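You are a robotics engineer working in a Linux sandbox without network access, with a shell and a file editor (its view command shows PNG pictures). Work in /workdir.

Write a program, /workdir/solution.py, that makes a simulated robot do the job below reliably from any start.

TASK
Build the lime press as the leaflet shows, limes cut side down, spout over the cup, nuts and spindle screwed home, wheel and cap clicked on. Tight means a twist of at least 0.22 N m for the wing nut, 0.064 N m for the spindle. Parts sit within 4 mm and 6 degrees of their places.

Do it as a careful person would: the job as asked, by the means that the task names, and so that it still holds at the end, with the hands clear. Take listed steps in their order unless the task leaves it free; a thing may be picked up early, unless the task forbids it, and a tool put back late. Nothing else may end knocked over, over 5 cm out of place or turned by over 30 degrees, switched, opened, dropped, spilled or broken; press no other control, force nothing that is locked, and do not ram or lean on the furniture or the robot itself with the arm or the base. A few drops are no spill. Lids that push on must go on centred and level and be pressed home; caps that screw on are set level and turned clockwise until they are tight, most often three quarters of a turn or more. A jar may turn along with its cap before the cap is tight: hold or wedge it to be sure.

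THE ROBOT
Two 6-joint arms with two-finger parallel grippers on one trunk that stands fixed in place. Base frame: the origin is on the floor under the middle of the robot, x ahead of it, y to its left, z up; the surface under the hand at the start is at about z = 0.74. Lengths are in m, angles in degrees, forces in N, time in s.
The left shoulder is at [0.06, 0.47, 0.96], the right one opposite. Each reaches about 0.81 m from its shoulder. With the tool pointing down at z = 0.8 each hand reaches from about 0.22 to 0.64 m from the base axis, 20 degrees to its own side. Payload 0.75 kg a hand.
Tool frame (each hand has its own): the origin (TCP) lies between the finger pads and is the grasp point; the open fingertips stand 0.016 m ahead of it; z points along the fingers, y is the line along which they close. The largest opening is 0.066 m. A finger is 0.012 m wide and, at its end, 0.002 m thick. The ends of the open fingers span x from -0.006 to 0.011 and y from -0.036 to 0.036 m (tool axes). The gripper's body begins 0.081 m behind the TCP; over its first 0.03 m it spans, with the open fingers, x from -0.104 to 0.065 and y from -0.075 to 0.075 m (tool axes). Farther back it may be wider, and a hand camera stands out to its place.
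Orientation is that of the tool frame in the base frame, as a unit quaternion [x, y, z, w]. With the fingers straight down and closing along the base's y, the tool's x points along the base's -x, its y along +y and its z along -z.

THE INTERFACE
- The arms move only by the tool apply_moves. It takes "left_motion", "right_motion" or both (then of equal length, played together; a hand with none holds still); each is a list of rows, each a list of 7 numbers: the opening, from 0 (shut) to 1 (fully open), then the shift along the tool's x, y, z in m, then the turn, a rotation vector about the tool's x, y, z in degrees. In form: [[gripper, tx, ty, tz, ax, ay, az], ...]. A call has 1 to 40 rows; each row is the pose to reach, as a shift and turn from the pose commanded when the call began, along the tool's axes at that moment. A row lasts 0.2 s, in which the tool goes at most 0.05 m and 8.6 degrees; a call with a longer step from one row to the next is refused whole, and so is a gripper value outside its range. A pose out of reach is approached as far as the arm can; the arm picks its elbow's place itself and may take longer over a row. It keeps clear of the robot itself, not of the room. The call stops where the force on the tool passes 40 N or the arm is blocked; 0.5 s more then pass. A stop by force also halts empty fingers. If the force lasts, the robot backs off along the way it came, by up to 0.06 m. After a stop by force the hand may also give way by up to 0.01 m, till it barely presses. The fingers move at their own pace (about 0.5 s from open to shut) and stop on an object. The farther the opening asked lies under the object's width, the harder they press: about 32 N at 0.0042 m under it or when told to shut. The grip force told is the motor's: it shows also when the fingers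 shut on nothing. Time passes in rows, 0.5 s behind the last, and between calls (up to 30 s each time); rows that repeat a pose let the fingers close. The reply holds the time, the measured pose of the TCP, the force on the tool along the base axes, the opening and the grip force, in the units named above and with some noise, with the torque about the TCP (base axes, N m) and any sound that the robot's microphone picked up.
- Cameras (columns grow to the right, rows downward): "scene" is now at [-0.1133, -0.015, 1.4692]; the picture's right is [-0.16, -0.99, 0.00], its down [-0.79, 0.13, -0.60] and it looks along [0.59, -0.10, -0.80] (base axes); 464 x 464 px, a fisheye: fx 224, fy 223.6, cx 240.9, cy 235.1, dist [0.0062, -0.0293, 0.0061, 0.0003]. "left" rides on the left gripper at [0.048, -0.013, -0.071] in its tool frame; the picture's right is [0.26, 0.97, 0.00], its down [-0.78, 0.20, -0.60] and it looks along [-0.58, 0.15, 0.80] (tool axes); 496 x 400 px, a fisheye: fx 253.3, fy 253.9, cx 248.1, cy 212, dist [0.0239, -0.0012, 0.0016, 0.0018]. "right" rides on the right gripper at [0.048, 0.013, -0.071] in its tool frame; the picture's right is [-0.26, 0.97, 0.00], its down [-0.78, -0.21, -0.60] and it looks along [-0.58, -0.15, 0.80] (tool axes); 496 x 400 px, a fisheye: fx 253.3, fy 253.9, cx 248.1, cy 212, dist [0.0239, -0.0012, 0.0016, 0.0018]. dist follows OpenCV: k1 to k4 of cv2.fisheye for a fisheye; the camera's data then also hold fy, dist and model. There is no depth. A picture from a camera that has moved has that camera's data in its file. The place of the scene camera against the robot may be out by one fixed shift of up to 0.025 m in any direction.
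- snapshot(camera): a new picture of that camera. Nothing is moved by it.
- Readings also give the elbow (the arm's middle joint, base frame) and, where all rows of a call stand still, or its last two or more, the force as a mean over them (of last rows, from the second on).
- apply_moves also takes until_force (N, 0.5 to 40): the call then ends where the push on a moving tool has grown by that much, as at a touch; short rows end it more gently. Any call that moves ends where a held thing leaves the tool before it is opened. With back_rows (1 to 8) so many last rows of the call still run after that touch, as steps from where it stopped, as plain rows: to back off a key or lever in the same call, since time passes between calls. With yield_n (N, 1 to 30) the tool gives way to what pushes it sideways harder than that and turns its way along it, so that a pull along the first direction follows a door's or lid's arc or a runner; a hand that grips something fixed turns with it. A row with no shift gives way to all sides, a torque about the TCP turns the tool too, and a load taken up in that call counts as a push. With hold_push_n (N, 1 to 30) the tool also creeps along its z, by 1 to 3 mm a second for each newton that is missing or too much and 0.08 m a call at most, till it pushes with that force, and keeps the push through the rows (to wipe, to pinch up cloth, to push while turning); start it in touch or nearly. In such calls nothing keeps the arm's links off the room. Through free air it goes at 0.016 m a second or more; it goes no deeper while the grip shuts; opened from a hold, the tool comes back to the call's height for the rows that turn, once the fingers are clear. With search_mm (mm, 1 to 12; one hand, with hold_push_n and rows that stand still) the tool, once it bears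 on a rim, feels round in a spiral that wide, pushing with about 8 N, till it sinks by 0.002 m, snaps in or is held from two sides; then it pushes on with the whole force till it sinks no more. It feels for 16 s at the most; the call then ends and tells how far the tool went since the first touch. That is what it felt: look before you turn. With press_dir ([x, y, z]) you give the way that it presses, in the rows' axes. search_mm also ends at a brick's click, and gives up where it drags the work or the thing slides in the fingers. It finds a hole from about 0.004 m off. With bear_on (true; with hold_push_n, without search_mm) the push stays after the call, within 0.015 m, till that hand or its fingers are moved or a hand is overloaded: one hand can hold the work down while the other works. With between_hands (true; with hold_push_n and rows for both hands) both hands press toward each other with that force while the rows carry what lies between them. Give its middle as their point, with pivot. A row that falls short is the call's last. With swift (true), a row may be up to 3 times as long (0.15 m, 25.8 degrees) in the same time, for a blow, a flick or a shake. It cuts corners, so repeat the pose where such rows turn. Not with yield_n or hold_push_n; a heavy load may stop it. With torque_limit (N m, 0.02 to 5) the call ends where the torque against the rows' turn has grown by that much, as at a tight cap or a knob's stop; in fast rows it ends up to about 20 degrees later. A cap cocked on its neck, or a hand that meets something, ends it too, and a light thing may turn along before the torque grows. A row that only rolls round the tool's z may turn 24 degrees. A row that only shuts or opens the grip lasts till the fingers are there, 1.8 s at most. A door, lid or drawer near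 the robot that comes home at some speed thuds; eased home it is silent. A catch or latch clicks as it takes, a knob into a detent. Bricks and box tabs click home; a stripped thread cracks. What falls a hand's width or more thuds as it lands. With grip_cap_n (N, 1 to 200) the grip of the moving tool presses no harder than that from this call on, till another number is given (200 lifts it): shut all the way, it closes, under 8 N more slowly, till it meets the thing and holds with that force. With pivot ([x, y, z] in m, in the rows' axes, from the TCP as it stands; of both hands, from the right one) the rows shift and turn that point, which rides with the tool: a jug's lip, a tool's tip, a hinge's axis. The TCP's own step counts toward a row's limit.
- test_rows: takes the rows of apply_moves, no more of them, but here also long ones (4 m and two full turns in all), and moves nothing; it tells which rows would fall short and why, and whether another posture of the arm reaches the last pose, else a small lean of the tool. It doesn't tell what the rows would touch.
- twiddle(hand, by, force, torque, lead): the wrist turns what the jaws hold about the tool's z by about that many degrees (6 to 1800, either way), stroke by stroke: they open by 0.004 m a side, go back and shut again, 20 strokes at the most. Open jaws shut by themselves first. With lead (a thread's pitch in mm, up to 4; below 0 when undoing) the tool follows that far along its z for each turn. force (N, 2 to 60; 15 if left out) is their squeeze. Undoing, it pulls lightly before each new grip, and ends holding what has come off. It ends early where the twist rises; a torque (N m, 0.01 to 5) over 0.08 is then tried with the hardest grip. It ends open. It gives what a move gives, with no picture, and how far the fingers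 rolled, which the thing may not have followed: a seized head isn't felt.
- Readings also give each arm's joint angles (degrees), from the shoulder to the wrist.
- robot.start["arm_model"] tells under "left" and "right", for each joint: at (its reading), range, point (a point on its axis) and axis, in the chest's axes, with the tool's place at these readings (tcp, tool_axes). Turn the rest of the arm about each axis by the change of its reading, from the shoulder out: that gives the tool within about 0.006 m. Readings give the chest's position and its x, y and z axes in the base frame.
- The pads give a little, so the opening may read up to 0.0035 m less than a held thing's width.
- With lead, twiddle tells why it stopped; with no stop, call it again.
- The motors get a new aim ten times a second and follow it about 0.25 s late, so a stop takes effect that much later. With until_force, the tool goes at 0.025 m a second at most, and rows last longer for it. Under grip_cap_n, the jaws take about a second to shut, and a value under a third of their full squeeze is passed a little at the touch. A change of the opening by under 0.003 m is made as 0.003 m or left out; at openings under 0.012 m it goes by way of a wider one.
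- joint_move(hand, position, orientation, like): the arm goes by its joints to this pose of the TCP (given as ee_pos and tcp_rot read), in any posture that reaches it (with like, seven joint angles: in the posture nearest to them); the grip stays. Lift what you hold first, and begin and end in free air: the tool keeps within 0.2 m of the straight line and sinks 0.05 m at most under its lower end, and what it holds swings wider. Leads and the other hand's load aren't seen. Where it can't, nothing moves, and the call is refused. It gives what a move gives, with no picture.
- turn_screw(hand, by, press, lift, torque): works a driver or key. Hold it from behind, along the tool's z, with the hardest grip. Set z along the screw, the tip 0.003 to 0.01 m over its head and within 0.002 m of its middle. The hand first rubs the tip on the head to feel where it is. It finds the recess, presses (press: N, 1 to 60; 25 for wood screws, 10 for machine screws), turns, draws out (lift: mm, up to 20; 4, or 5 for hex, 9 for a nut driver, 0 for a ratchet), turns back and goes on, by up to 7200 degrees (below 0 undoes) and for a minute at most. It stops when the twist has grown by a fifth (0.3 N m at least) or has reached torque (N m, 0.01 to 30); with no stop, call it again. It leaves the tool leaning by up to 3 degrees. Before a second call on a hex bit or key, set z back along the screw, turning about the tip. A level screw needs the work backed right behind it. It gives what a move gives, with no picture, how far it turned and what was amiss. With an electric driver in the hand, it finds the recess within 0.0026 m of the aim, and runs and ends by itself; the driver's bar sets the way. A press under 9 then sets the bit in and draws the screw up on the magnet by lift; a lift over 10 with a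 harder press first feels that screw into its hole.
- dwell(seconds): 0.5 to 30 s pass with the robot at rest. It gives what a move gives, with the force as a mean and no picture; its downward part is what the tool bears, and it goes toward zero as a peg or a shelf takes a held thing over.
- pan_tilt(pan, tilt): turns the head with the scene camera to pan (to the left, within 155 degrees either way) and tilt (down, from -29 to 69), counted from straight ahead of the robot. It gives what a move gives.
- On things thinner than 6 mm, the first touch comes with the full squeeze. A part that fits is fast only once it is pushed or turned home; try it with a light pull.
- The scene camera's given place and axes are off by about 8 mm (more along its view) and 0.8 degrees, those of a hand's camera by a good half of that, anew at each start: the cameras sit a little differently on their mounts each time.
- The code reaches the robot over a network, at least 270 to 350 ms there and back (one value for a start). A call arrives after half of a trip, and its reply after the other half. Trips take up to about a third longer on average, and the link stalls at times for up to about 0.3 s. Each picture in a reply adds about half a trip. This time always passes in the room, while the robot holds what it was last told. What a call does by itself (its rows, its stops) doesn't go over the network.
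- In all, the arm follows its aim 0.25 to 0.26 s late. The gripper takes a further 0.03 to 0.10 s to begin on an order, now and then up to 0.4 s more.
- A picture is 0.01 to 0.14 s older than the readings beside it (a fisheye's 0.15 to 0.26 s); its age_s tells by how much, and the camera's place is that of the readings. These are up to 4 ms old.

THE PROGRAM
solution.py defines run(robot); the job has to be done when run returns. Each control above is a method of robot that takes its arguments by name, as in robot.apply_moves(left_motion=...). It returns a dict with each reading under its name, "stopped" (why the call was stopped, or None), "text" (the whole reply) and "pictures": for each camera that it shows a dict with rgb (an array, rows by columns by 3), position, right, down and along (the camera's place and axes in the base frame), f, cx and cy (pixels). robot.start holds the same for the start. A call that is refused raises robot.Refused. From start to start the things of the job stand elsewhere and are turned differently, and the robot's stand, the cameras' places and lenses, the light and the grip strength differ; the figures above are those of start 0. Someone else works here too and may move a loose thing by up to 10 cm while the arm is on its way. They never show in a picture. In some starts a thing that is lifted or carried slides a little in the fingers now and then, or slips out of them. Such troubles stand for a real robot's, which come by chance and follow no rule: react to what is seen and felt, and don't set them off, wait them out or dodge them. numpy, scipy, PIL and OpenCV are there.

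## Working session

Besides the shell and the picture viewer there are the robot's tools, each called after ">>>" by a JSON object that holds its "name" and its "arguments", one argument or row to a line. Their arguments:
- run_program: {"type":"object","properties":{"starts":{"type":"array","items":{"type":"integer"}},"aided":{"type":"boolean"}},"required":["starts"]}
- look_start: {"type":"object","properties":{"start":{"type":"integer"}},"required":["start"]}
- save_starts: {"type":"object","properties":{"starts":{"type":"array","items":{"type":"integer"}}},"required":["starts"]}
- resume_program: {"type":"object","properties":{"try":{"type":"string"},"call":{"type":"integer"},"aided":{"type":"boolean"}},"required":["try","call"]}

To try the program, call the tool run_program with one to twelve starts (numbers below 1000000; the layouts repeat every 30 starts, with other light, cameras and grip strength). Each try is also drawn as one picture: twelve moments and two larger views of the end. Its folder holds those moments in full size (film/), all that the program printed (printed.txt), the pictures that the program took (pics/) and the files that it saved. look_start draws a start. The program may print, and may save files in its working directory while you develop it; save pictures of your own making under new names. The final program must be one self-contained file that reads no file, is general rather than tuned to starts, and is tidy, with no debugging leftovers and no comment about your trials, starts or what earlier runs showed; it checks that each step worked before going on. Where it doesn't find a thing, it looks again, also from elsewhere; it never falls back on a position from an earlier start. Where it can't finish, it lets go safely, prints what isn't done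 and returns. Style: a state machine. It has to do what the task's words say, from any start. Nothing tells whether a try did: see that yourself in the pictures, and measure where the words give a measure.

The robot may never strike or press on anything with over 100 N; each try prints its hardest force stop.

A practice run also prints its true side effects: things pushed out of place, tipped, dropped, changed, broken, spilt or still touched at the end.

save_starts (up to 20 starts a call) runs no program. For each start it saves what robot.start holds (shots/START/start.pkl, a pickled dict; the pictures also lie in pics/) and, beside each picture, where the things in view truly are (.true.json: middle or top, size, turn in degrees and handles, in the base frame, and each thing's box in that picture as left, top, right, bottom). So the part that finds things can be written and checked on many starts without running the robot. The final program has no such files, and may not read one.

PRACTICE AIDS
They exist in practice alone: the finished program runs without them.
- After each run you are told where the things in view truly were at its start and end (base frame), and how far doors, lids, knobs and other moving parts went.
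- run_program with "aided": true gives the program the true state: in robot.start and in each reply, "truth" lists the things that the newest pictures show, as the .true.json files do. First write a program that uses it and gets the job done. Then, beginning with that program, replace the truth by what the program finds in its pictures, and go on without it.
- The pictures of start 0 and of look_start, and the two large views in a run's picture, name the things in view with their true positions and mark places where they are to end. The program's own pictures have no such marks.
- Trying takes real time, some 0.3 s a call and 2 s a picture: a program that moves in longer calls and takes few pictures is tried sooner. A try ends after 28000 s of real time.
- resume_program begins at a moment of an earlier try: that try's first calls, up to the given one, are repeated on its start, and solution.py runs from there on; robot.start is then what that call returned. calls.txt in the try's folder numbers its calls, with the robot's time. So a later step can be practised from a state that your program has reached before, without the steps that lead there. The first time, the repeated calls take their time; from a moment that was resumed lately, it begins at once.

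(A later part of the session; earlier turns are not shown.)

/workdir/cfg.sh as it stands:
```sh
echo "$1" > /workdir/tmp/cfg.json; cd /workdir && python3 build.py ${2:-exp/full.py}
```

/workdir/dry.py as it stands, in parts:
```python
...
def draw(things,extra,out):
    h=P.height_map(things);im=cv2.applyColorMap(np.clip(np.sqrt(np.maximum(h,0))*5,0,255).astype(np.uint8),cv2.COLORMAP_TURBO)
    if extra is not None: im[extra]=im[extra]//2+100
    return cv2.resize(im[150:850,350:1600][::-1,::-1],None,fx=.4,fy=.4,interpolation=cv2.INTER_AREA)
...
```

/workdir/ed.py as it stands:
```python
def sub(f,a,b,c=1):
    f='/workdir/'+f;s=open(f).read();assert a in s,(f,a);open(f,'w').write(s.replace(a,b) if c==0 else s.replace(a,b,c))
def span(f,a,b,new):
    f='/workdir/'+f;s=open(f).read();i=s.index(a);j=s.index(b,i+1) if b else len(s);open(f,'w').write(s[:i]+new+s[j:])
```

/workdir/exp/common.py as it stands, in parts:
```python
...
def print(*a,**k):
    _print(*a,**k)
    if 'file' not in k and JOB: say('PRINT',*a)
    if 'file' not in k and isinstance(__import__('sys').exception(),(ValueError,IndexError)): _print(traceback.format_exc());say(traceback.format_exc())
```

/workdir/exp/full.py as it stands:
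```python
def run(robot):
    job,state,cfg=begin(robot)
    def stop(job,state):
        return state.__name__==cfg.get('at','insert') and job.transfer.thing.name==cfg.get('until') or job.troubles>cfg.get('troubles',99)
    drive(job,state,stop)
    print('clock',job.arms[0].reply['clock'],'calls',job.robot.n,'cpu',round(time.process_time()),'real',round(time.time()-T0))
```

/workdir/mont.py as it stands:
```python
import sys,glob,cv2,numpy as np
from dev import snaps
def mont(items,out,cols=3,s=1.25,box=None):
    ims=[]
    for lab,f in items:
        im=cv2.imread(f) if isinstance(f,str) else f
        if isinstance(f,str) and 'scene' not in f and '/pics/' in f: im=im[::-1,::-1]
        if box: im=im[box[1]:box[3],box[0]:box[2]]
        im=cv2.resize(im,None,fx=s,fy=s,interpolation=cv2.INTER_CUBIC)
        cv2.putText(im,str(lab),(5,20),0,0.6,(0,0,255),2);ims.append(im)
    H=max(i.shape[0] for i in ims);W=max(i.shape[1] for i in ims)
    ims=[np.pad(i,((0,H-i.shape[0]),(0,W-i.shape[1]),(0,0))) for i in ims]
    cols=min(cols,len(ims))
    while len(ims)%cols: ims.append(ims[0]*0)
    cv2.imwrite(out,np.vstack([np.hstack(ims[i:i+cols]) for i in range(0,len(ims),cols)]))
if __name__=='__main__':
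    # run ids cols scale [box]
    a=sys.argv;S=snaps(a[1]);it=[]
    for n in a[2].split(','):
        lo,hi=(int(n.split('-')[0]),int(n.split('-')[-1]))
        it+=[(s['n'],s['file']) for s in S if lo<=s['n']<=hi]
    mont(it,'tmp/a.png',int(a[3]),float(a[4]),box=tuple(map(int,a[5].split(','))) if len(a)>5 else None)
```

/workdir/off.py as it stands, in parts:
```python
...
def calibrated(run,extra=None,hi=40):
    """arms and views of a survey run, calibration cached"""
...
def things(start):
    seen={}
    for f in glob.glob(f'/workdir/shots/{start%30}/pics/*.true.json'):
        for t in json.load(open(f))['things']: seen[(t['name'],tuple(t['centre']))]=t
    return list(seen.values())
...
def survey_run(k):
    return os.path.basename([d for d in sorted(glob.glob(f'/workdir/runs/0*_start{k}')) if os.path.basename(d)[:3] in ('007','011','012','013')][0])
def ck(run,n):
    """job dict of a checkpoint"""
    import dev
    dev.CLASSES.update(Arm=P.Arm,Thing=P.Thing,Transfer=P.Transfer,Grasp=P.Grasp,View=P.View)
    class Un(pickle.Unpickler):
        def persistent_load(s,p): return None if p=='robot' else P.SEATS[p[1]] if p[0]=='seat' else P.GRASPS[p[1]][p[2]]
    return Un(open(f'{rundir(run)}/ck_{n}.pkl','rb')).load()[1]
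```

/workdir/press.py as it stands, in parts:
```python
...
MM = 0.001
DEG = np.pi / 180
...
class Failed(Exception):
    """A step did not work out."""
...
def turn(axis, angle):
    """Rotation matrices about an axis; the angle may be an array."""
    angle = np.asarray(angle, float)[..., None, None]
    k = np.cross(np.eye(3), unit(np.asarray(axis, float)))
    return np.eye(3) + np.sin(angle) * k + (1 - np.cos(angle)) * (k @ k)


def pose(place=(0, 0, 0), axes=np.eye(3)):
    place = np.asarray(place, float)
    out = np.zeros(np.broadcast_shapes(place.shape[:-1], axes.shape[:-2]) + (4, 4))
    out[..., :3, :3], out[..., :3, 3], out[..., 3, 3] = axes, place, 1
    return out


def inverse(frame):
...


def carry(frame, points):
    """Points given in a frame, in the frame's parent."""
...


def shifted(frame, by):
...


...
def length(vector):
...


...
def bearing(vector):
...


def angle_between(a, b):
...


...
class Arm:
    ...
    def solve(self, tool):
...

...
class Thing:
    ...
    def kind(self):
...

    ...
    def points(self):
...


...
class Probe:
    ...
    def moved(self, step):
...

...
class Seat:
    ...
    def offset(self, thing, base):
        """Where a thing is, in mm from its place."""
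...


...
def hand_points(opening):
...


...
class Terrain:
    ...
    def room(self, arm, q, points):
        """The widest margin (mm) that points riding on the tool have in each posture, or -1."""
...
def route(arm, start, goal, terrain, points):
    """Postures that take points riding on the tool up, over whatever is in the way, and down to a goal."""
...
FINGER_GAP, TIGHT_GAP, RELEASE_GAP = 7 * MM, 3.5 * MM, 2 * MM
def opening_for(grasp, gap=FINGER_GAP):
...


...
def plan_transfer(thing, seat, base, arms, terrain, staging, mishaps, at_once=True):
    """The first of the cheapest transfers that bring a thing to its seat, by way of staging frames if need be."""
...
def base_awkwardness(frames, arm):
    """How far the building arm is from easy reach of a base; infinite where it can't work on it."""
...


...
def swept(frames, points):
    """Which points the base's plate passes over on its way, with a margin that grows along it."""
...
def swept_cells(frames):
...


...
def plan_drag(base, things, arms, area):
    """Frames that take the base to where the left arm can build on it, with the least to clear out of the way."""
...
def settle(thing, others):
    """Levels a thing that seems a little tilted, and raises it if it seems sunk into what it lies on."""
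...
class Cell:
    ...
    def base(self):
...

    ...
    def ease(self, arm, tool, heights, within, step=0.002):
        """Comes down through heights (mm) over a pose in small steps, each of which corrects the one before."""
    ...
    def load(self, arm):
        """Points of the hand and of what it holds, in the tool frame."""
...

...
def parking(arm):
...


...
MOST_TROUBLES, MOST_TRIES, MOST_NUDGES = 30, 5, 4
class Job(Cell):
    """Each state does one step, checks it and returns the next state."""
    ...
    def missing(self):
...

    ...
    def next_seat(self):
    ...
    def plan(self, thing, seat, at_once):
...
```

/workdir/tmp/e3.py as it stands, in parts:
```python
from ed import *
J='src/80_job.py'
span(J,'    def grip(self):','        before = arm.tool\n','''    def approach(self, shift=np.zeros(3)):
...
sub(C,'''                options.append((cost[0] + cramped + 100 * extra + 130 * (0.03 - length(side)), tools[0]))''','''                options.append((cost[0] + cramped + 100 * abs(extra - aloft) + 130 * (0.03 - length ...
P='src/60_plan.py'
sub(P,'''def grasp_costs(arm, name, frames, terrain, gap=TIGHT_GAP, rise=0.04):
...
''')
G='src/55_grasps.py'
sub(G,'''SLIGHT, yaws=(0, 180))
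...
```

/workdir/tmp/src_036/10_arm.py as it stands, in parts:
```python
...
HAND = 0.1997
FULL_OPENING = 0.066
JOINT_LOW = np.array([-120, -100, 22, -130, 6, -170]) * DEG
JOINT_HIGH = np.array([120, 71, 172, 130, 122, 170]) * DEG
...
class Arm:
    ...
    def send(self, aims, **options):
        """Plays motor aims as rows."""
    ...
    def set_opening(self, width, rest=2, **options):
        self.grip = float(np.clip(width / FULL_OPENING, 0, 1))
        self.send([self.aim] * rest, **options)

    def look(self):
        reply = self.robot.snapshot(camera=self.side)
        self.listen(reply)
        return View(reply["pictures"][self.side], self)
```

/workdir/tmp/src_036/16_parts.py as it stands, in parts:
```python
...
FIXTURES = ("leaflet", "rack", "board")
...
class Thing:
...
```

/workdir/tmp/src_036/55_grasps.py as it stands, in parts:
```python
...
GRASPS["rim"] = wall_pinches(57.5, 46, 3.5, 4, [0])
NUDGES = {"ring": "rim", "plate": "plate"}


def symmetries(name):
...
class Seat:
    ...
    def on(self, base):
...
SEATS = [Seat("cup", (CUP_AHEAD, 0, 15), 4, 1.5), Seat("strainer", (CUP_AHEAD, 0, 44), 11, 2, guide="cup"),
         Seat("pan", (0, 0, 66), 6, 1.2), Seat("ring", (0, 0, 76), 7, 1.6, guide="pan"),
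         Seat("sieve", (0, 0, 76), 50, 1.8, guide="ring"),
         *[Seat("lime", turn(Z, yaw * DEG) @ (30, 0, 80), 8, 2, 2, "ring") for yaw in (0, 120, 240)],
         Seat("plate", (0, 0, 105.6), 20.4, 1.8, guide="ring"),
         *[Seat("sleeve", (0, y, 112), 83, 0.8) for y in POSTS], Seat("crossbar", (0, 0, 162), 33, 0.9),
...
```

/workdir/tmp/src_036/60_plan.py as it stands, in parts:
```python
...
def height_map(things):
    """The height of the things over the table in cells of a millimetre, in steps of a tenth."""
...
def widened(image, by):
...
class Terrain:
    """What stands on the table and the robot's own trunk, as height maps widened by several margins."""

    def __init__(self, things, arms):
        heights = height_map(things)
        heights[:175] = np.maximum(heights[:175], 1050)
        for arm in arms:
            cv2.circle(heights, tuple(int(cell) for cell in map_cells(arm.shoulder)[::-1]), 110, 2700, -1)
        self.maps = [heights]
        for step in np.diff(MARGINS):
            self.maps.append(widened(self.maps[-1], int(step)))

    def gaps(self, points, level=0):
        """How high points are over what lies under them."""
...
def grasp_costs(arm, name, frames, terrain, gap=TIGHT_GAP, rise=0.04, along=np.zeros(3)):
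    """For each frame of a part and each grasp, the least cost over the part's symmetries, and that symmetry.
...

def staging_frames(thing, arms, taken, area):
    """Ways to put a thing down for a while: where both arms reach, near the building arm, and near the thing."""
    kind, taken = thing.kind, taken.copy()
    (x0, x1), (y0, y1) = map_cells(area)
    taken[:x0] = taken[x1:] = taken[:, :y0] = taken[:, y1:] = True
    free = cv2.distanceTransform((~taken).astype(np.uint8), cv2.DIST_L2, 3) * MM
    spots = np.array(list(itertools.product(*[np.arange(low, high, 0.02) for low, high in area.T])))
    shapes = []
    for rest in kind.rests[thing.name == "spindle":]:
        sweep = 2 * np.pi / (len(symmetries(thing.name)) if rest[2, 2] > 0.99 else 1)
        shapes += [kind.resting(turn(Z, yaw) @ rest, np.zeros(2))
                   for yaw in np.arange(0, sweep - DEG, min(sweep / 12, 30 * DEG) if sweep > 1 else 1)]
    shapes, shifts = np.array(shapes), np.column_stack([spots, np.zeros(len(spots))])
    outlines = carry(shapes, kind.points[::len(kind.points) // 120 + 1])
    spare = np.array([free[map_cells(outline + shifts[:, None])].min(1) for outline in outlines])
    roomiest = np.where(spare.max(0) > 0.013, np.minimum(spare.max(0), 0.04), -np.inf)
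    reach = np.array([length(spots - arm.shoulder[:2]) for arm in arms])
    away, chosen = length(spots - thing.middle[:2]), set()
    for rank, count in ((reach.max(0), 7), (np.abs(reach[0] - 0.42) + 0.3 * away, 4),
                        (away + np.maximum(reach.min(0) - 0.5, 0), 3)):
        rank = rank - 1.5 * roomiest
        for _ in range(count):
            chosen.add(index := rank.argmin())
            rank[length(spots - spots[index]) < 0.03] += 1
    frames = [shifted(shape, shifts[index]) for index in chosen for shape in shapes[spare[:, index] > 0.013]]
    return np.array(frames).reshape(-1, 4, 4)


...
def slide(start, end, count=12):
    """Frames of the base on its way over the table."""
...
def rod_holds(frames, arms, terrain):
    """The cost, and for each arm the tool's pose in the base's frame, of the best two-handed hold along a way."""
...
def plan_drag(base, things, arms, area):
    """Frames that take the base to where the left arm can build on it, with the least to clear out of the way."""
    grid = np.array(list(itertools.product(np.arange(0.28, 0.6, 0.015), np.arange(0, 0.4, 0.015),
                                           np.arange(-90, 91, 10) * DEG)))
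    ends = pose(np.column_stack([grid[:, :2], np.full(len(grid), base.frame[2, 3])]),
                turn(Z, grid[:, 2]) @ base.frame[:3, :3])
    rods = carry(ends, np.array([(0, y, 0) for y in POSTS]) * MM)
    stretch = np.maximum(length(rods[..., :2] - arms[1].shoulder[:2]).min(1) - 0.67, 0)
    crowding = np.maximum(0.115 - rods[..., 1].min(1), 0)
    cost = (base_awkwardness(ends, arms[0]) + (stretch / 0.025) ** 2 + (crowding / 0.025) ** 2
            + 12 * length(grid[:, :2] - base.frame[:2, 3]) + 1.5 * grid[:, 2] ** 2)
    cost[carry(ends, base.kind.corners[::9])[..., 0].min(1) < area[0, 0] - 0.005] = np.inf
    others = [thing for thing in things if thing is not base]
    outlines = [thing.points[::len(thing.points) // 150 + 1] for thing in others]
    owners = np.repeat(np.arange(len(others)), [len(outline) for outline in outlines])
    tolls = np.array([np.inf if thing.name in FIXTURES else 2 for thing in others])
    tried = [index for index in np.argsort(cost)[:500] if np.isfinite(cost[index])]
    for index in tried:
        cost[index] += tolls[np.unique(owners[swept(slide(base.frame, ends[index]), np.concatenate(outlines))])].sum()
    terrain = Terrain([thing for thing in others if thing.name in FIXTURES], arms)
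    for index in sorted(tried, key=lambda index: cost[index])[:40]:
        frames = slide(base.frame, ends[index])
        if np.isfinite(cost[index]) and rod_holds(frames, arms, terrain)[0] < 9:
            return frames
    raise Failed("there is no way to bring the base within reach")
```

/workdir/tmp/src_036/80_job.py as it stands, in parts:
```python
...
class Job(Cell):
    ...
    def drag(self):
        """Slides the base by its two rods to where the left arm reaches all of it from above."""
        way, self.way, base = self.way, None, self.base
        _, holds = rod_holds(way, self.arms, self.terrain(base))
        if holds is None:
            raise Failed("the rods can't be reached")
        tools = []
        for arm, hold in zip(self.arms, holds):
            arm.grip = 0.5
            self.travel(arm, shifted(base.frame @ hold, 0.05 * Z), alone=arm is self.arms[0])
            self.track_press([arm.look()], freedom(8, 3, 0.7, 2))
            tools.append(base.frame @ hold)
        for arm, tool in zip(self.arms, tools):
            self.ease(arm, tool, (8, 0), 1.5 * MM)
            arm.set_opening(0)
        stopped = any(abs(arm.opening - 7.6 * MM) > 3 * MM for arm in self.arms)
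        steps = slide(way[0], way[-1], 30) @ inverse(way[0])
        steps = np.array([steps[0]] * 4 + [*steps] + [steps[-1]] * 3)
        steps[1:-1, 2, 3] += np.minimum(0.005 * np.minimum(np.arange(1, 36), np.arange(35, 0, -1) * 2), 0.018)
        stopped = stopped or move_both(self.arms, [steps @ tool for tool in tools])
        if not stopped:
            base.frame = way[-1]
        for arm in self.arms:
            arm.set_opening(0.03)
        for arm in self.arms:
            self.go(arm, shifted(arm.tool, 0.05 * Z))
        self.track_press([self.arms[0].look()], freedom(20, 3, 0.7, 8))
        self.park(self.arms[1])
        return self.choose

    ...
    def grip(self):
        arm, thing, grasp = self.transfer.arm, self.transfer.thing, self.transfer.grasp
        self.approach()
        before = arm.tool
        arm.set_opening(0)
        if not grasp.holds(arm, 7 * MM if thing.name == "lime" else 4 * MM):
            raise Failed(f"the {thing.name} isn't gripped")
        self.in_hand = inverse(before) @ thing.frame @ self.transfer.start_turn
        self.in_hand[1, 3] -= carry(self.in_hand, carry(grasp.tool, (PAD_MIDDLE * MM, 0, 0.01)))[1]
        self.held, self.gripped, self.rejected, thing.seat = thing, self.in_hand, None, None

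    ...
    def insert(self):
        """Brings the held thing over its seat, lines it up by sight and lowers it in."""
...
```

```bash
cd /workdir && python3 tr.py 036 747 803 | grep -v "^[0-9]* [0-9]*s/[0-9]* *$" | cut -c1-150 | sed 's/ [0-9]*s\/[0-9]*//' | head -90; python3 tr.py 036 1041 1070 | cut -c1-150| sed 's/ [0-9]*s\/[0-9]*//'; python3 mont.py 036 749,751,759,764,766,768,780,785,789 3 0.85
```

```text
747 fit base [744, 747] 0.45 [0.3 0.3 0.5] [-0. -0. 0.] 0.2s
747 fit nut [744, 747] 0.21 [ 0.2 -0. 0.1] [-0.2 -0.1 -0. ] 0.2s
747 CHECK nut [-0.2 -0.1 -0.1] [ 0.2 0.2 -52.6] True
747 STATE choose
747 STATE pick right nut stage w11 lean90
748 l 15 [ 300. 400. 1030.] err [ 0.5 -1. -2.7] [ 0.1 -0.3 0.1] F [ 5.9 -1.9 2.4] op65.9
749 r 26 [ 709.5 -388.7 797.7] err [-1. -0.2 0.1] [-0.2 -0.1 0.3] F [-2.2 0. 1.7] op65.5
750 fit nut [750] 0.37 [ 1.3 -0. 1. ] [-0.7 0.2 0.3] 0.1s
751 r 5 [ 713.4 -358.9 782.7] err [-1.6 2.3 -1.8] [-0.2 -0.1 0. ] F [-9.5 -2.8 3.4] op25.5
752 fit nut [750, 752] 0.37 [-0. -0. 0.4] [0.3 0. 0.4] 0.1s
753 r 3 [ 713.6 -359.2 776.8] err [1.5 1.4 0.7] [-0.3 -0.1 0.1] F [-6. -1.8 2.4] op25.5
754 r 2 [ 713.6 -359.2 771.2] err [-1. 0.4 -0.6] [-0. -0.2 0.2] F [-11. -3.2 2.5] op25.5
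755 r 3 TOUCH [ 713.6 -359.2 767.2] err [-2.6 0.5 -0.3] [-0. -0.5 0.1] F [-3.5 -1.5 1.9] op25.5
756 r open 0.0 -> 10.0 sq33 moved [-0.1 0.6 0.1]
757 r 4 [ 715.9 -358.4 793.9] err [ 3.2 -0.3 3.3] [-0.2 0.2 -0. ] F [13.5 3.2 -5.2] op10.0
757 STATE put_down right nut stage w11 lean90
758 r 21 [ 636.1 -374.4 793.2] err [2.8 0.9 1.4] [-0.1 0.2 0.2] F [-4.8 0.3 2.8] op10.0
759 fit HELD nut [759] 0.38 [-0.5 0.2 0.3] [ 0.5 -0.5 0.1] 0.1s
760 r 4 [ 636.2 -374.8 774.2] err [-1.1 -0.9 -0.9] [ 0.2 -0.3 -0.1] F [-6.9 -1. 2.6] op10.0
761 r 5 TOUCH [ 636.2 -374.8 766.7] err [-2.1 -2.2 -1.2] [ 0.4 -0.4 0. ] F [-5.1 -0.2 4.2] op10.0
762 r open 18.3 -> 18.1 sq0 moved [ 0.1 0.3 -0.2]
763 r 5 [ 638.3 -375. 808.9] err [0.7 0.5 1.5] [-0.2 0.1 0.1] F [10.3 -1.3 -3.5] op18.1
764 fit nut [764] 0.17 [ 0.1 -1.8 0. ] [ 1.2 -0.2 2.5] 0.1s
764 PRINT put_down: the nut isn't where it should be
764 STATE recover right nut stage w11 lean90
765 r 4 [ 638. -374.5 837.3] err [1.5 0.2 1.5] [-0.2 0.3 0.2] F [ 2.6 0.5 -4.7] op18.1
765 STATE choose
765 STATE search
766 r 14 [ 594.3 -381.6 874.1] err [ 1. -0.1 2. ] [0. 0.4 0.2] F [ 7. 1.1 -3.1] op65.9
768 r 12 [ 624.3 -410.1 874.1] err [ 0.1 -1.3 -1.3] [ 0.1 -0.1 0.1] F [-11.7 -0.8 -0.4] op65.9
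769 STATE locate
769 [('board', 0.33)] missing []
769 STATE choose
769 STATE pick right nut stage w11 lean90
770 r 8 [ 616.2 -352.3 798.5] err [-1.5 0.6 -2.1] [ 0.2 0. -0.1] F [0.9 0. 3.2] op65.9
771 fit nut [771] 0.44 [-0.1 0.2 0.4] [-2.3 0.1 0. ] 0.1s
772 r 5 [ 642. -367.2 783.5] err [1.6 1.1 1.1] [-0.3 0.3 -0. ] F [-8.2 -1.5 2.4] op25.5
773 fit nut [771, 773] 0.42 [ 0. 0.2 -0.6] [ 0. 0. -0.1] 0.1s
774 r 1 [ 642.1 -367.3 779.5] err [-0.5 -1.2 -2.6] [ 0.5 0.1 -0.1] F [-14.9 -2.5 1.3] op25.5
775 r 5 [ 642.1 -367.3 764.1] err [-0.2 -0.5 -0.1] [ 0.1 -0. -0.1] F [-2.2 -0.2 1.6] op25.5
776 r 3 TOUCH [ 642.1 -367.3 760.1] err [ 0.1 -0.3 -0.4] [ 0.1 -0. -0.1] F [2.3 1.5 1.5] op25.5
777 r open 0.0 -> 10.7 sq33 moved [0.1 0.2 0.8]
778 r 4 [ 642.2 -367.5 784.7] err [0.4 0.2 4.4] [-0.3 0.2 -0.1] F [ 3.6 -0.5 -5.7] op10.7
778 STATE put_down right nut stage w11 lean90
779 r 14 [ 574.6 -394.5 785.3] err [ 0.8 -1.6 -0. ] [ 0.2 -0.1 0.2] F [1.5 0. 2.2] op10.7
780 fit HELD nut [780] 0.31 [ 0.2 -0.1 0.1] [ 0.4 -1.3 -0.7] 0.1s
781 r 4 [ 574.9 -394.3 766.4] err [-1.4 -0.1 0.2] [ 0.1 -0.1 -0.2] F [-7.7 -0.8 2.2] op10.7
782 r 4 TOUCH [ 574.9 -394.3 758.9] err [-1. 1.1 -0.6] [-0.1 -0.1 -0.1] F [-1.7 0.9 5.7] op10.7
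783 r open 18.3 -> 18.9 sq0 moved [-0.5 -0.2 -0.1]
784 r 5 [ 575.6 -393. 800. ] err [0.1 0.8 1.5] [-0.5 0. -0.1] F [ 0.4 0.7 -5.5] op18.9
785 fit nut [785] 0.30 [ 1.9 1.4 -0.7] [ 2. -1.9 2.5] 0.0s
785 STATE choose
785 STATE pick right nut stage w39 lean40
786 r 24 [ 591.5 -364.8 792.2] err [-1.6 0.4 -1.2] [-0.1 -0.2 -0.1] F [-7.1 -3.7 2.9] op65.9
787 fit nut [787] 0.26 [-0. 0.2 0.3] [-0. 0. -0.] 0.1s
788 r 5 [ 565.1 -378.5 777.2] err [-0.9 1.7 -1.3] [-0.3 0. 0.1] F [-5.8 -3.8 3.6] op52.9
789 fit nut [787, 789] 0.29 [0.1 0.1 0. ] [0.3 0. 0.3] 0.1s
790 r 2 [ 565.2 -378.4 772.9] err [-1.2 1.3 -1.5] [-0.5 0. 0.3] F [-1.3 -0.2 2.8] op52.9
791 r 4 [ 565.2 -378.4 762.4] err [0.3 0.6 0.3] [-0.1 -0. 0.1] F [-7. -2.7 3.5] op52.9
792 r 2 TOUCH [ 565.2 -378.4 758.4] err [-0.7 1. -0.2] [-0.2 -0.1 0.3] F [-4.4 -3.1 3.9] op52.9
793 r open 0.0 -> 37.4 sq33 moved [0. 0. 0.1]
794 r 4 [ 566.4 -378.3 784. ] err [ 1.6 -0.9 2. ] [ 0.1 -0.3 -0.4] F [ 7.7 2.9 -6.4] op37.4
794 STATE put_down right nut stage w39 lean40
795 r 29 [320.1 -16.7 787.8] err [-234.6 -69.8 -303.3] [ 3.3 -76.4 18.8] F [-2.8 -1.8 0. ] op0.0 stopped in row 9 (right hand): the held th
795 PRINT put_down: the nut has slipped out of the fingers
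795 STATE recover right nut stage w39 lean40
796 r open 7.0 -> 5.9 sq0 moved [-0.1 -0.1 -0.1]
797 r 4 [ 533.7 -332.2 899.8] err [ 2.3 -0.2 3.3] [ 0.3 -0.1 -0.4] F [ 1. 0.5 -4.4] op5.9
797 STATE choose
797 STATE search
799 r 16 [ 537.6 -352.5 887.7] err [ 1.7 -0.4 3. ] [0.1 0.5 0.1] F [2.6 1.6 2.4] op65.5
801 r 14 [ 555.5 -377.3 882. ] err [0.5 1.3 0.6] [-0.2 -0. 0.2] F [-3.5 0.7 1.5] op65.5
802 STATE locate
802 [('board', 0.33)] missing []
802 STATE choose
802 STATE pick right nut stage w39 lean0
803 r 17 [ 491.4 -379.5 804.7] err [ 1.1 -1.4 0.5] [0.1 0.5 0.2] F [ 0.7 -0.3 2.6] op65.5
1041 l 5 TOUCH [466.4 175.6 968. ] err [-0.3 0.1 -2.9] [-0.1 0. -0.1] F [ 3.1 -2.4 11.4] op54.8
1041 STATE click left wheel seat w56 lean0
1042 l 1 TOUCH [466.7 175.6 967.9] err [-0.1 -0.2 -2.9] [-0. 0. 0.1] F [ 2.4 -2.1 10.9] op54.8
1043 l 3 TOUCH [466.7 175.6 964.9] err [-0.2 -0.2 -5.9] [-0. -0.2 0.1] F [ 2.2 -2.2 14.5] op54.8
1044 l 3 TOUCH [466.7 175.6 961.9] err [-0.3 -0.2 -8.9] [-0.1 -0.5 0.1] F [ 1.2 -0.6 16.6] op54.8
1045 l 3 TOUCH [466.7 175.6 958.9] err [ -0.4 -0.1 -11.8] [-0.1 -0.7 0.1] F [-0.2 0. 19. ] op54.8
1046 l 3 TOUCH [466.7 175.6 955.9] err [ -0.5 -0.2 -14.6] [-0.1 -1. 0.1] F [-2.3 1.3 20.9] op54.8
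1047 l 3 TOUCH [466.7 175.6 952.9] err [ -1. -0.3 -16.8] [-0. -1.5 0.1] F [-2.9 1.6 21.7] op54.8
1048 l 3 TOUCH [466.7 175.6 949.9] err [ -1.4 -0.1 -18.5] [-0.1 -1.6 0.2] F [-3.9 3. 20.3] op54.8
1049 l 3 TOUCH [466.7 175.6 946.9] err [ -1.9 0.1 -20.4] [-0.1 -1.8 0.2] F [-4. 2.3 21.1] op54.4
1050 l 3 TOUCH [466.7 175.6 943.9] err [ -3.4 -0.4 -19.3] [-0.1 -2. 0.3] F [-0.4 0.8 20.7] op53.6
1052 fit HELD wheel [1052] 0.47 [-0.9 0. -1.4] [-0.5 0.9 0. ] 0.1s
1053 l open 62.8 -> 63.6 sq0 moved [ 0.3 -0.1 0.2]
1054 l 4 [468.6 173.7 999.6] err [-0.4 -0. 0.3] [-0.1 0.3 0. ] F [ 1.8 -1.2 -3.8] op63.6
1054 STATE press left wheel seat w56 lean0
1055 fit wheel [1055] 0.47 [0.6 0. 1.3] [ 0.1 -0.3 -0. ] 0.1s
1056 l open 13.0 -> 13.3 sq0 moved [-0.2 -0.2 -0.9]
1057 l 3 [465.7 175.9 997.2] err [-0. -0.4 0.4] [-0.1 0.1 0.1] F [-9.2 6.3 -3.7] op13.3
1058 l 6 [465.7 175.9 986.2] err [-0.8 -0.5 -0.2] [ 0. -0.1 0. ] F [11.2 -7.9 2.8] op13.3
1059 l 1 [465.7 175.9 986.2] err [ 1.9 -0.1 1.1] [-0.1 0.5 0.1] F [ 6.3 -4.8 -0.3] op13.3
1060 l 2 [465.7 175.9 986.2] err [-0.5 -0.1 -0.5] [-0. -0.2 0. ] F [ 0.4 -0.5 -2.9] op13.3
1061 l 3 TOUCH [466. 175.6 983.7] err [-0.3 -0.5 -0.6] [ 0.1 -0.2 0. ] F [ 6.4 -5.2 2.5] op13.3
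1062 l 3 TOUCH [466. 175.6 980.7] err [-0.7 -0.3 -2.9] [ 0. -0.4 0. ] F [ 7.3 -5.5 7.9] op13.3
1063 l 3 TOUCH [466. 175.6 977.7] err [-0.8 -0.1 -5.8] [ 0.2 -0.8 0.1] F [ 2.3 -1.2 9.3] op13.3
1064 l 3 TOUCH [466. 175.6 974.7] err [-1.1 -0.1 -8.7] [ 0.2 -0.9 0.1] F [ 2.6 -3. 16.1] op13.3
1065 l 3 TOUCH [466. 175.6 971.7] err [ -1. -0. -11.8] [ 0.2 -1.4 0. ] F [ 1.9 -2. 18.3] op13.3
1066 l 3 TOUCH [466. 175.6 968.7] err [ -1. -0. -14.7] [ 0.2 -1.7 0. ] F [ 1.4 -2.2 19.8] op13.3
1067 l 3 TOUCH [466. 175.6 965.7] err [ -1.1 -0. -17.6] [ 0.2 -1.9 0. ] F [ 0.9 -0.7 22.9] op13.3
1068 l 3 TOUCH [466. 175.6 962.7] err [ -0.5 -0. -19.9] [ 0.2 -2. 0. ] F [-0.9 1. 25.8] op13.3 ['heard: snap']
1070 l 2 [ 466. 175.1 1008. ] err [-0.2 0.4 -0.2] [-0.1 0. -0. ] F [-5. 3.7 -4.8] op13.3
1070 STATE check left wheel seat w56 lean0
```

View /workdir/tmp/a.png

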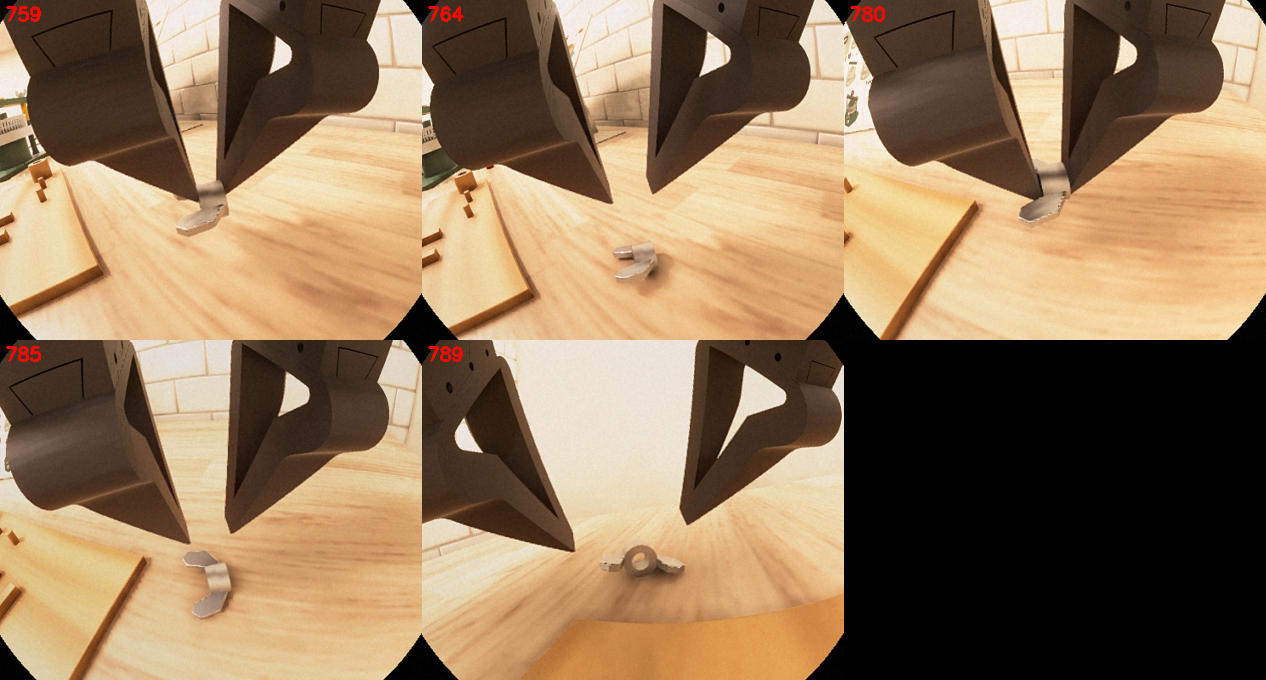

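```bash
cd /workdir && cat > tmp/e1.py <<'E'
import sys;sys.path.insert(0,'/workdir')
from ed import *
sub('src/10_arm.py','''        self.send([self.aim] * rest, **options)
''','''        self.send([self.aim] * rest, **options)

    def shut(self, force=FULL_SQUEEZE):
        self.set_opening(0, grip_cap_n=force)
''')
sub('src/10_arm.py','FULL_OPENING = 0.066\n','FULL_OPENING, FULL_SQUEEZE = 0.066, 200\n')
sub('src/55_grasps.py','''NUDGES = {"ring": "rim", "plate": "plate"}
''','''NUDGES = {"ring": "rim", "plate": "plate"}
SQUEEZES = {"lime": 12}
''')
sub('src/80_job.py','''            self.ease(arm, tool, (8, 0), 1.5 * MM)
            arm.set_opening(0)
''','''            self.ease(arm, tool, (8, 0), 1.5 * MM)
            arm.shut()
''')
sub('src/80_job.py','''        before = arm.tool
        arm.set_opening(0)
''','''        before = arm.tool
        arm.shut(SQUEEZES.get(thing.name, FULL_SQUEEZE))
''')
sub('src/60_plan.py','''    """What stands on the table and the robot's own trunk, as height maps widened by several margins."""

    def __init__(self, things, arms):
        heights = height_map(things)
''','''    """What stands on the table, what is planned to, and the robot's trunk, as height maps widened by margins."""

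    def __init__(self, things, arms, planned=()):
        heights = height_map(things)
        if planned:
            heights = np.maximum(heights, widened(height_map(planned), 8))
''')
sub('src/60_plan.py','''def staging_frames(''','''def within_reach(name, frames, arms, terrain):
    """For each frame of a part, whether an arm can take it from there."""
    return np.any([np.isfinite(grasp_costs(arm, name, frames, terrain)[0]).any(1) for arm in arms], 0)


def terrain_in_turn(name, site, things, arms):
    """The fixtures, and the press on a site as far as it is built when the last part of a name has its turn."""
    press = [Thing("base", site)]
    last = max(index for index, seat in enumerate(SEATS) if seat.name == name)
    press += [Thing(seat.name, seat.on(press[0])) for seat in SEATS[:last]]
    return Terrain([thing for thing in things if thing.name in FIXTURES], arms, press)


def staging_frames(''')
span('src/60_plan.py','''    terrain = Terrain([thing for thing in others if thing.name in FIXTURES], arms)
''','''    raise Failed("there is no way to bring''','''    fixtures = [thing for thing in others if thing.name in FIXTURES]
    terrain, before = Terrain(fixtures, arms), Terrain([base, *fixtures], arms)
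    shut_in = [thing for thing in others if thing not in fixtures and thing.reachable(arms, terrain)
               and not thing.reachable(arms, before)]
    for index in sorted(tried, key=lambda index: cost[index])[:40]:
        frames, after = slide(base.frame, ends[index]), Terrain(fixtures, arms, [Thing("base", ends[index])])
        if np.isfinite(cost[index]) and all(thing.reachable(arms, after) for thing in shut_in):
            if rod_holds(frames, arms, terrain)[0] < 9:
                return frames
''')
E
cat ed.py; cat src/16_parts.py | sed -n 60,90p
```

```text
def sub(f,a,b,c=1):
    f='/workdir/'+f;s=open(f).read();assert a in s,(f,a);open(f,'w').write(s.replace(a,b) if c==0 else s.replace(a,b,c))
def span(f,a,b,new):
    f='/workdir/'+f;s=open(f).read();i=s.index(a);j=s.index(b,i+1) if b else len(s);open(f,'w').write(s[:i]+new+s[j:])
    "sleeve": Kind("brass", 50, 0, tube(4.4, 8.9, 0, 50), rests=[90], spacing=1.5),
    "washer": Kind("steel", 16, 0, tube(4.4, 10.6, 0, 3), spacing=1),
    "spindle": Kind("steel", 16, 0, lathe([(0, 0), (3.6, 0), (6.9, 3.7), (6.9, 46), (13.8, 46), (13.8, 61.4),
                                           (4.8, 61.4), (4.8, 88), (0, 88)]), rests=[85], spacing=1.5),
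    "nut": Kind("steel", 16, 180, tube(4.3, 8.45, 0, 11.3), slab(WING, -1.7, 1.7, FLAT),
                slab(WING, -1.7, 1.7, turn(Z, np.pi) @ FLAT), rests=[90], spacing=1),
}
COUNTS = {"lime": 3, "sleeve": 2, "washer": 2, "nut": 2}
FIXTURES = ("leaflet", "rack", "board")


@dataclass(eq=False)
class Thing:
    name: str
    frame: np.ndarray
    score: float = 0.0
    seat: object = None

    @property
    def kind(self):
        return KINDS[self.name]

    @property
    def middle(self):
        return carry(self.frame, self.kind.middle)

    @property
    def points(self):
        return carry(self.frame, self.kind.points)
```

```bash
cd /workdir && python3 - <<'E'
s=open('tmp/e1.py').read()
s=s.replace('''def terrain_in_turn(''','''def can_take(thing, arms, terrain):
    return within_reach(thing.name, thing.frame[None], arms, terrain)[0]


def terrain_in_turn(''')
s=s.replace('''    shut_in = [thing for thing in others if thing not in fixtures and thing.reachable(arms, terrain)
               and not thing.reachable(arms, before)]''','''    shut_in = [thing for thing in others
               if thing not in fixtures and not can_take(thing, arms, before) and can_take(thing, arms, terrain)]''')
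s=s.replace('all(thing.reachable(arms, after) for','all(can_take(thing, arms, after) for')
s+='''
span('src/80_job.py','        if seat is SEATS[0] and not np.isfinite(base_awk','    def finish_seating','\'\'        if seat is SEATS[0] and (state := self.clear_site()):
            return state
        return self.plan(min(loose, key=lambda thing: length(seat.offset(thing, self.base))), seat)

    def clear_site(self):
        """The next step, if one is left, of those that come before building: the base is brought within reach, and
        parts that are in its way, or that the growing press would cut off from the arms, are moved."""
        base, arms = self.base, self.arms
        loose = [thing for thing in self.things if thing.name not in (*FIXTURES, "base")]
        for thing in loose:
            settle(thing, self.things)
        if self.way is None and not np.isfinite(base_awkwardness(base.frame, arms[0])):
            self.way = plan_drag(base, self.things, arms, self.area)
        for thing in loose:
            later = terrain_in_turn(thing.name, base.frame if self.way is None else self.way[-1], self.things, arms)
            cut_off = self.tries[thing.name] < MOST_TRIES and not can_take(thing, arms, later)
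            in_the_way = self.way is not None and swept(self.way, thing.points).any()
            if in_the_way or cut_off and can_take(thing, arms, self.terrain(thing)):
                self.tries[thing.name] += 1
                return self.plan(thing, next(seat for seat in SEATS if seat.name == thing.name), later)
        return None if self.way is None else self.drag

'\'\')
span('src/80_job.py','    def plan(self, thing, seat, at_once):','    def drag','\'\'    def plan(self, thing, seat, later=None):
        """Plans a thing's next transfer: toward its seat, or to where it can wait to be taken in a later terrain."""
        if thing.name == "pan":
            self.sight_spout(thing)
        settle(thing, self.things)
        terrain = self.terrain(thing)
        taken = (terrain.maps[0] > 0) | (self.way is not None and swept_cells(self.way))
        staging = staging_frames(thing, self.arms, taken, self.area)
        if later:
            staging = staging[within_reach(thing.name, staging, self.arms, later)]
        self.transfer = plan_transfer(thing, seat, self.base, self.arms, terrain, staging, self.mishaps, not later)
        return self.pick

'\'\')
'''
open('tmp/e1.py','w').write(s)
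E
python3 tmp/e1.py && python3 build.py && awk 'length>120' src/* && cat > dry2.py <<'E'
"""dry run of Job.choose with instantaneous transfers: python3 dry2.py "range(30)" [seed]"""
import off,det,press as P,numpy as np,sys,time,pickle,cv2,dry,ck
from press import *
class Dry(Job):
    def sight_spout(s,pan): pass
    def centre(s): s.nudges=0;return s.choose
    def search(s): raise SystemExit
    def finish(s): return None
    def drag(s):
        e=s.way[-1];s.line+=f' || {e[:2,3].round(2)} {bearing(e[:3,0])/DEG:.0f}'
        if s.rng: e=pose(e[:3,3]+[*s.rng.normal(0,.003,2),0],turn(Z,s.rng.normal(0,3)*DEG)@e[:3,:3])
        s.base.frame=e;s.way=None;s.Q={a.side:a.solve(parking(a)) for a in s.arms};return s.choose
    def pick(s):
        tr=s.transfer;th=tr.thing;a=tr.arm;terr=s.terrain(th)
        if tr.seat: tr.goal=tr.seat.on(s.base)@tr.end_turn
        t1=th.frame@tr.start_turn@tr.grasp.tool;t2=shifted(tr.goal,Z*(tr.seat.release*MM if tr.seat else 0))@tr.grasp.tool;hp=hand_points(opening_for(tr.grasp,TIGHT_GAP))
        q1=a.solve(shifted(t1,Z*.04));route(a,s.Q[a.side],q1,s.terrain(),hp)
        q2=a.solve(shifted(t2,Z*(.03+((tr.seat.entry-tr.seat.release)*MM if tr.seat else 0))))
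        route(a,q1,q2,terr,np.concatenate([hp,carry(inverse(tr.grasp.tool),th.kind.points[::4])]));s.Q[a.side]=q2
        rm=[terr.room(a,a.solve(t)[None],hand_points(opening_for(tr.grasp,g)))[0] for t,g in((t1,TIGHT_GAP),(t2,RELEASE_GAP))]
        early=s.next_seat() is SEATS[0] and not tr.seat
        cut=early and not (s.way is not None and swept(s.way,th.points).any()) and th.name!='cup'
        th.frame=tr.seat.on(s.base) if tr.seat else tr.goal;th.seat=tr.seat;s.n+=1
        ln=max(angle_between(t[:3,2],-Z)/DEG for t in(t1,t2))
        if early or ln>42 or min(rm)<2: s.line+=f' {"*"*cut}{th.name}{a.side[0].upper()}'+(f'{ln:.0f}' if ln>25 else '')+(f'!{min(rm)}' if min(rm)<4 else '')
        return s.choose
def run(k,seed=None):
    s=Dry(ck.R());s.arms,_=off.calibrated(off.survey_run(k));s.things=det.things(k);edge=pickle.load(open(f'tmp/det{k}.pkl','rb'))[1]
    s.rng=np.random.default_rng(seed*100+k) if seed else None;t0=time.time()
    if s.rng:
        for t in s.things: t.frame=shifted(t.frame,np.array([*s.rng.normal(0,.001,2),0]))
    ys=np.concatenate([t.points[:,1] for t in s.things]);s.area=np.array([[edge,min(ys)],[0.76,max(ys)+.17]])
    miss=s.missing();s.line=f'{k}: missing {miss}' if miss else f'{k}:';s.n=0;s.Q={a.side:a.solve(parking(a)) for a in s.arms}
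    for seat in SEATS[::-1]:
        if seat.name in miss: miss.remove(seat.name);s.things.append(Thing(seat.name,pose((0.1,0,-1)),seat=seat))
    state=s.choose
    try:
        while state: state=state()
    except Failed as e: s.line+=f' FAILED {e} {s.transfer and s.transfer.thing.name}';cv2.imwrite(f'tmp/dry{k}.png',dry.draw(s.things,None,None))
    print(s.line,s.n,f'{time.time()-t0:.0f}s',flush=True)
if __name__=='__main__':
    for k in eval(sys.argv[1]): run(k,int(sys.argv[2]) if len(sys.argv)>2 else None)
E
(python3 dry2.py "[29]" 1 & python3 dry2.py "[29]"; wait)
```

```text
29: panL || [0.46 0.18] 140 *capL30 sleeveR50 nutR50 nutR50 spindleL45 34 69s
29: panL || [0.46 0.18] 140 *capL30 sleeveR50 nutR50 nutR50 spindleL45 34 74s
```

```bash
cd /workdir && bash cfg.sh '{"resume":["036",205],"state":"choose","until":"sleeve","at":"pick"}' && python3 mock.py | tail -3; python3 tr.py mock | cut -c1-150 | tail -9; bash cfg.sh '{"troubles":12}'; cp press.py tmp/press_037.py; (nohup nice python3 dry2.py "range(29)" 1 > tmp/dry2_1.txt 2>&1 &)
```

```text
clock 369.70000000000067 calls 383 cpu 17 real 15
 |205 check CHECK pan [-0.7 -0.2 0.1] [ -0. -0.2 -29.4] False |209 turn_pan.. |220 check CHECK pan [-0.7 -0.2 0.1] [-0.1 -0.1 0. ] True
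224 right lime stage w44 lean12. |234 put_down.
241 left lime seat w44 lean25. |251 insert.. |262 check CHECK lime [-0. 0. 0.] [0.1 0.1 0. ] True
266 right lime stage w44 lean0. |276 put_down.
283 left lime seat w44 lean25. |293 insert.. |304 check CHECK lime [-0. -0. 0.] [-0.1 0.1 0. ] True
308 right lime stage w44 lean12. |318 put_down.
325 left lime seat w44 lean25. |335 insert.. |346 check CHECK lime [-0. 0. 0.] [0.2 0. 0. ] True
350 left plate seat w23 lean0. |359 insert.. |370 check CHECK plate [-0. 0. 0.] [0.1 0.1 0. ] True |374 check CHECK pan [-0.7 -0.2 0.1] [-0.1 -0.1 0. 
```

>>> {"name": "run_program", "arguments": {
  "starts": [89]
}}

```text
start 89: the program ran to its end; ended at 2617 s after 1118 calls; force stops 0; side effects: none; picture: runs/037_start89/film.png
truly, at the start (base frame, m): screw press base middle [0.447, 0.102, 0.837], turned -90.0 degrees; juice cup middle [0.269, 0.055, 0.76], turned -59.0 degrees; pip strainer middle [0.273, 0.208, 0.751], turned -49.0 degrees; juice pan middle [0.486, 0.357, 0.754], turned -10.0 degrees; slotted press ring middle [0.609, 0.605, 0.765], turned -4.0 degrees; brass sieve middle [0.337, 0.591, 0.752], turned -89.0 degrees; lime half middle [0.546, -0.402, 0.753], turned -140.0 degrees; lime half middle [0.217, -0.282, 0.753], turned 72.0 degrees; lime half middle [0.258, -0.407, 0.753], turned -167.0 degrees; press plate middle [0.305, 0.345, 0.759], turned -58.0 degrees; crossbar middle [0.431, -0.238, 0.75], turned 89.0 degrees; brass sleeve middle [0.621, -0.182, 0.765], turned 44.0 degrees; washer middle [0.497, -0.22, 0.757], turned -90.0 degrees; brass sleeve middle [0.614, -0.221, 0.748], turned -88.0 degrees; washer middle [0.497, -0.26, 0.757], turned -90.0 degrees; wing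 nut middle [0.299, -0.212, 0.756], turned 52.0 degrees
truly, at the end (base frame, m): screw press base middle [0.426, 0.203, 0.837], turned -126.0 degrees; juice cup middle [0.37, 0.244, 0.774], turned -36.0 degrees; pip strainer middle [0.371, 0.243, 0.794], turned -37.0 degrees; juice pan middle [0.449, 0.187, 0.82], turned -126.0 degrees; slotted press ring middle [0.46, 0.178, 0.841], turned -69.0 degrees; brass sieve middle [0.461, 0.18, 0.828], turned 161.0 degrees; lime half middle [0.458, 0.15, 0.833], turned -101.0 degrees; press plate middle [0.463, 0.177, 0.865], turned -64.0 degrees; crossbar middle [0.461, 0.178, 0.912], turned -126.0 degrees; washer middle [0.516, 0.255, 0.919], turned -89.0 degrees; brass sleeve middle [0.406, 0.102, 0.877], turned -166.0 degrees; washer middle [0.406, 0.102, 0.919], turned -73.0 degrees; wing nut middle [0.515, 0.255, 0.932], turned 31.0 degrees; wing nut middle [0.405, 0.103, 0.932], turned -155.0 degrees; spindle middle [0.461, 0.178, 0.932], turned 128.0 degrees; hand wheel middle [0.461, 0.178, 0.958], turned 90.0 degrees
pick: the cap isn't where it should be
the press is built
clock 2617.0 calls 1118 cpu 231 real 2238
```

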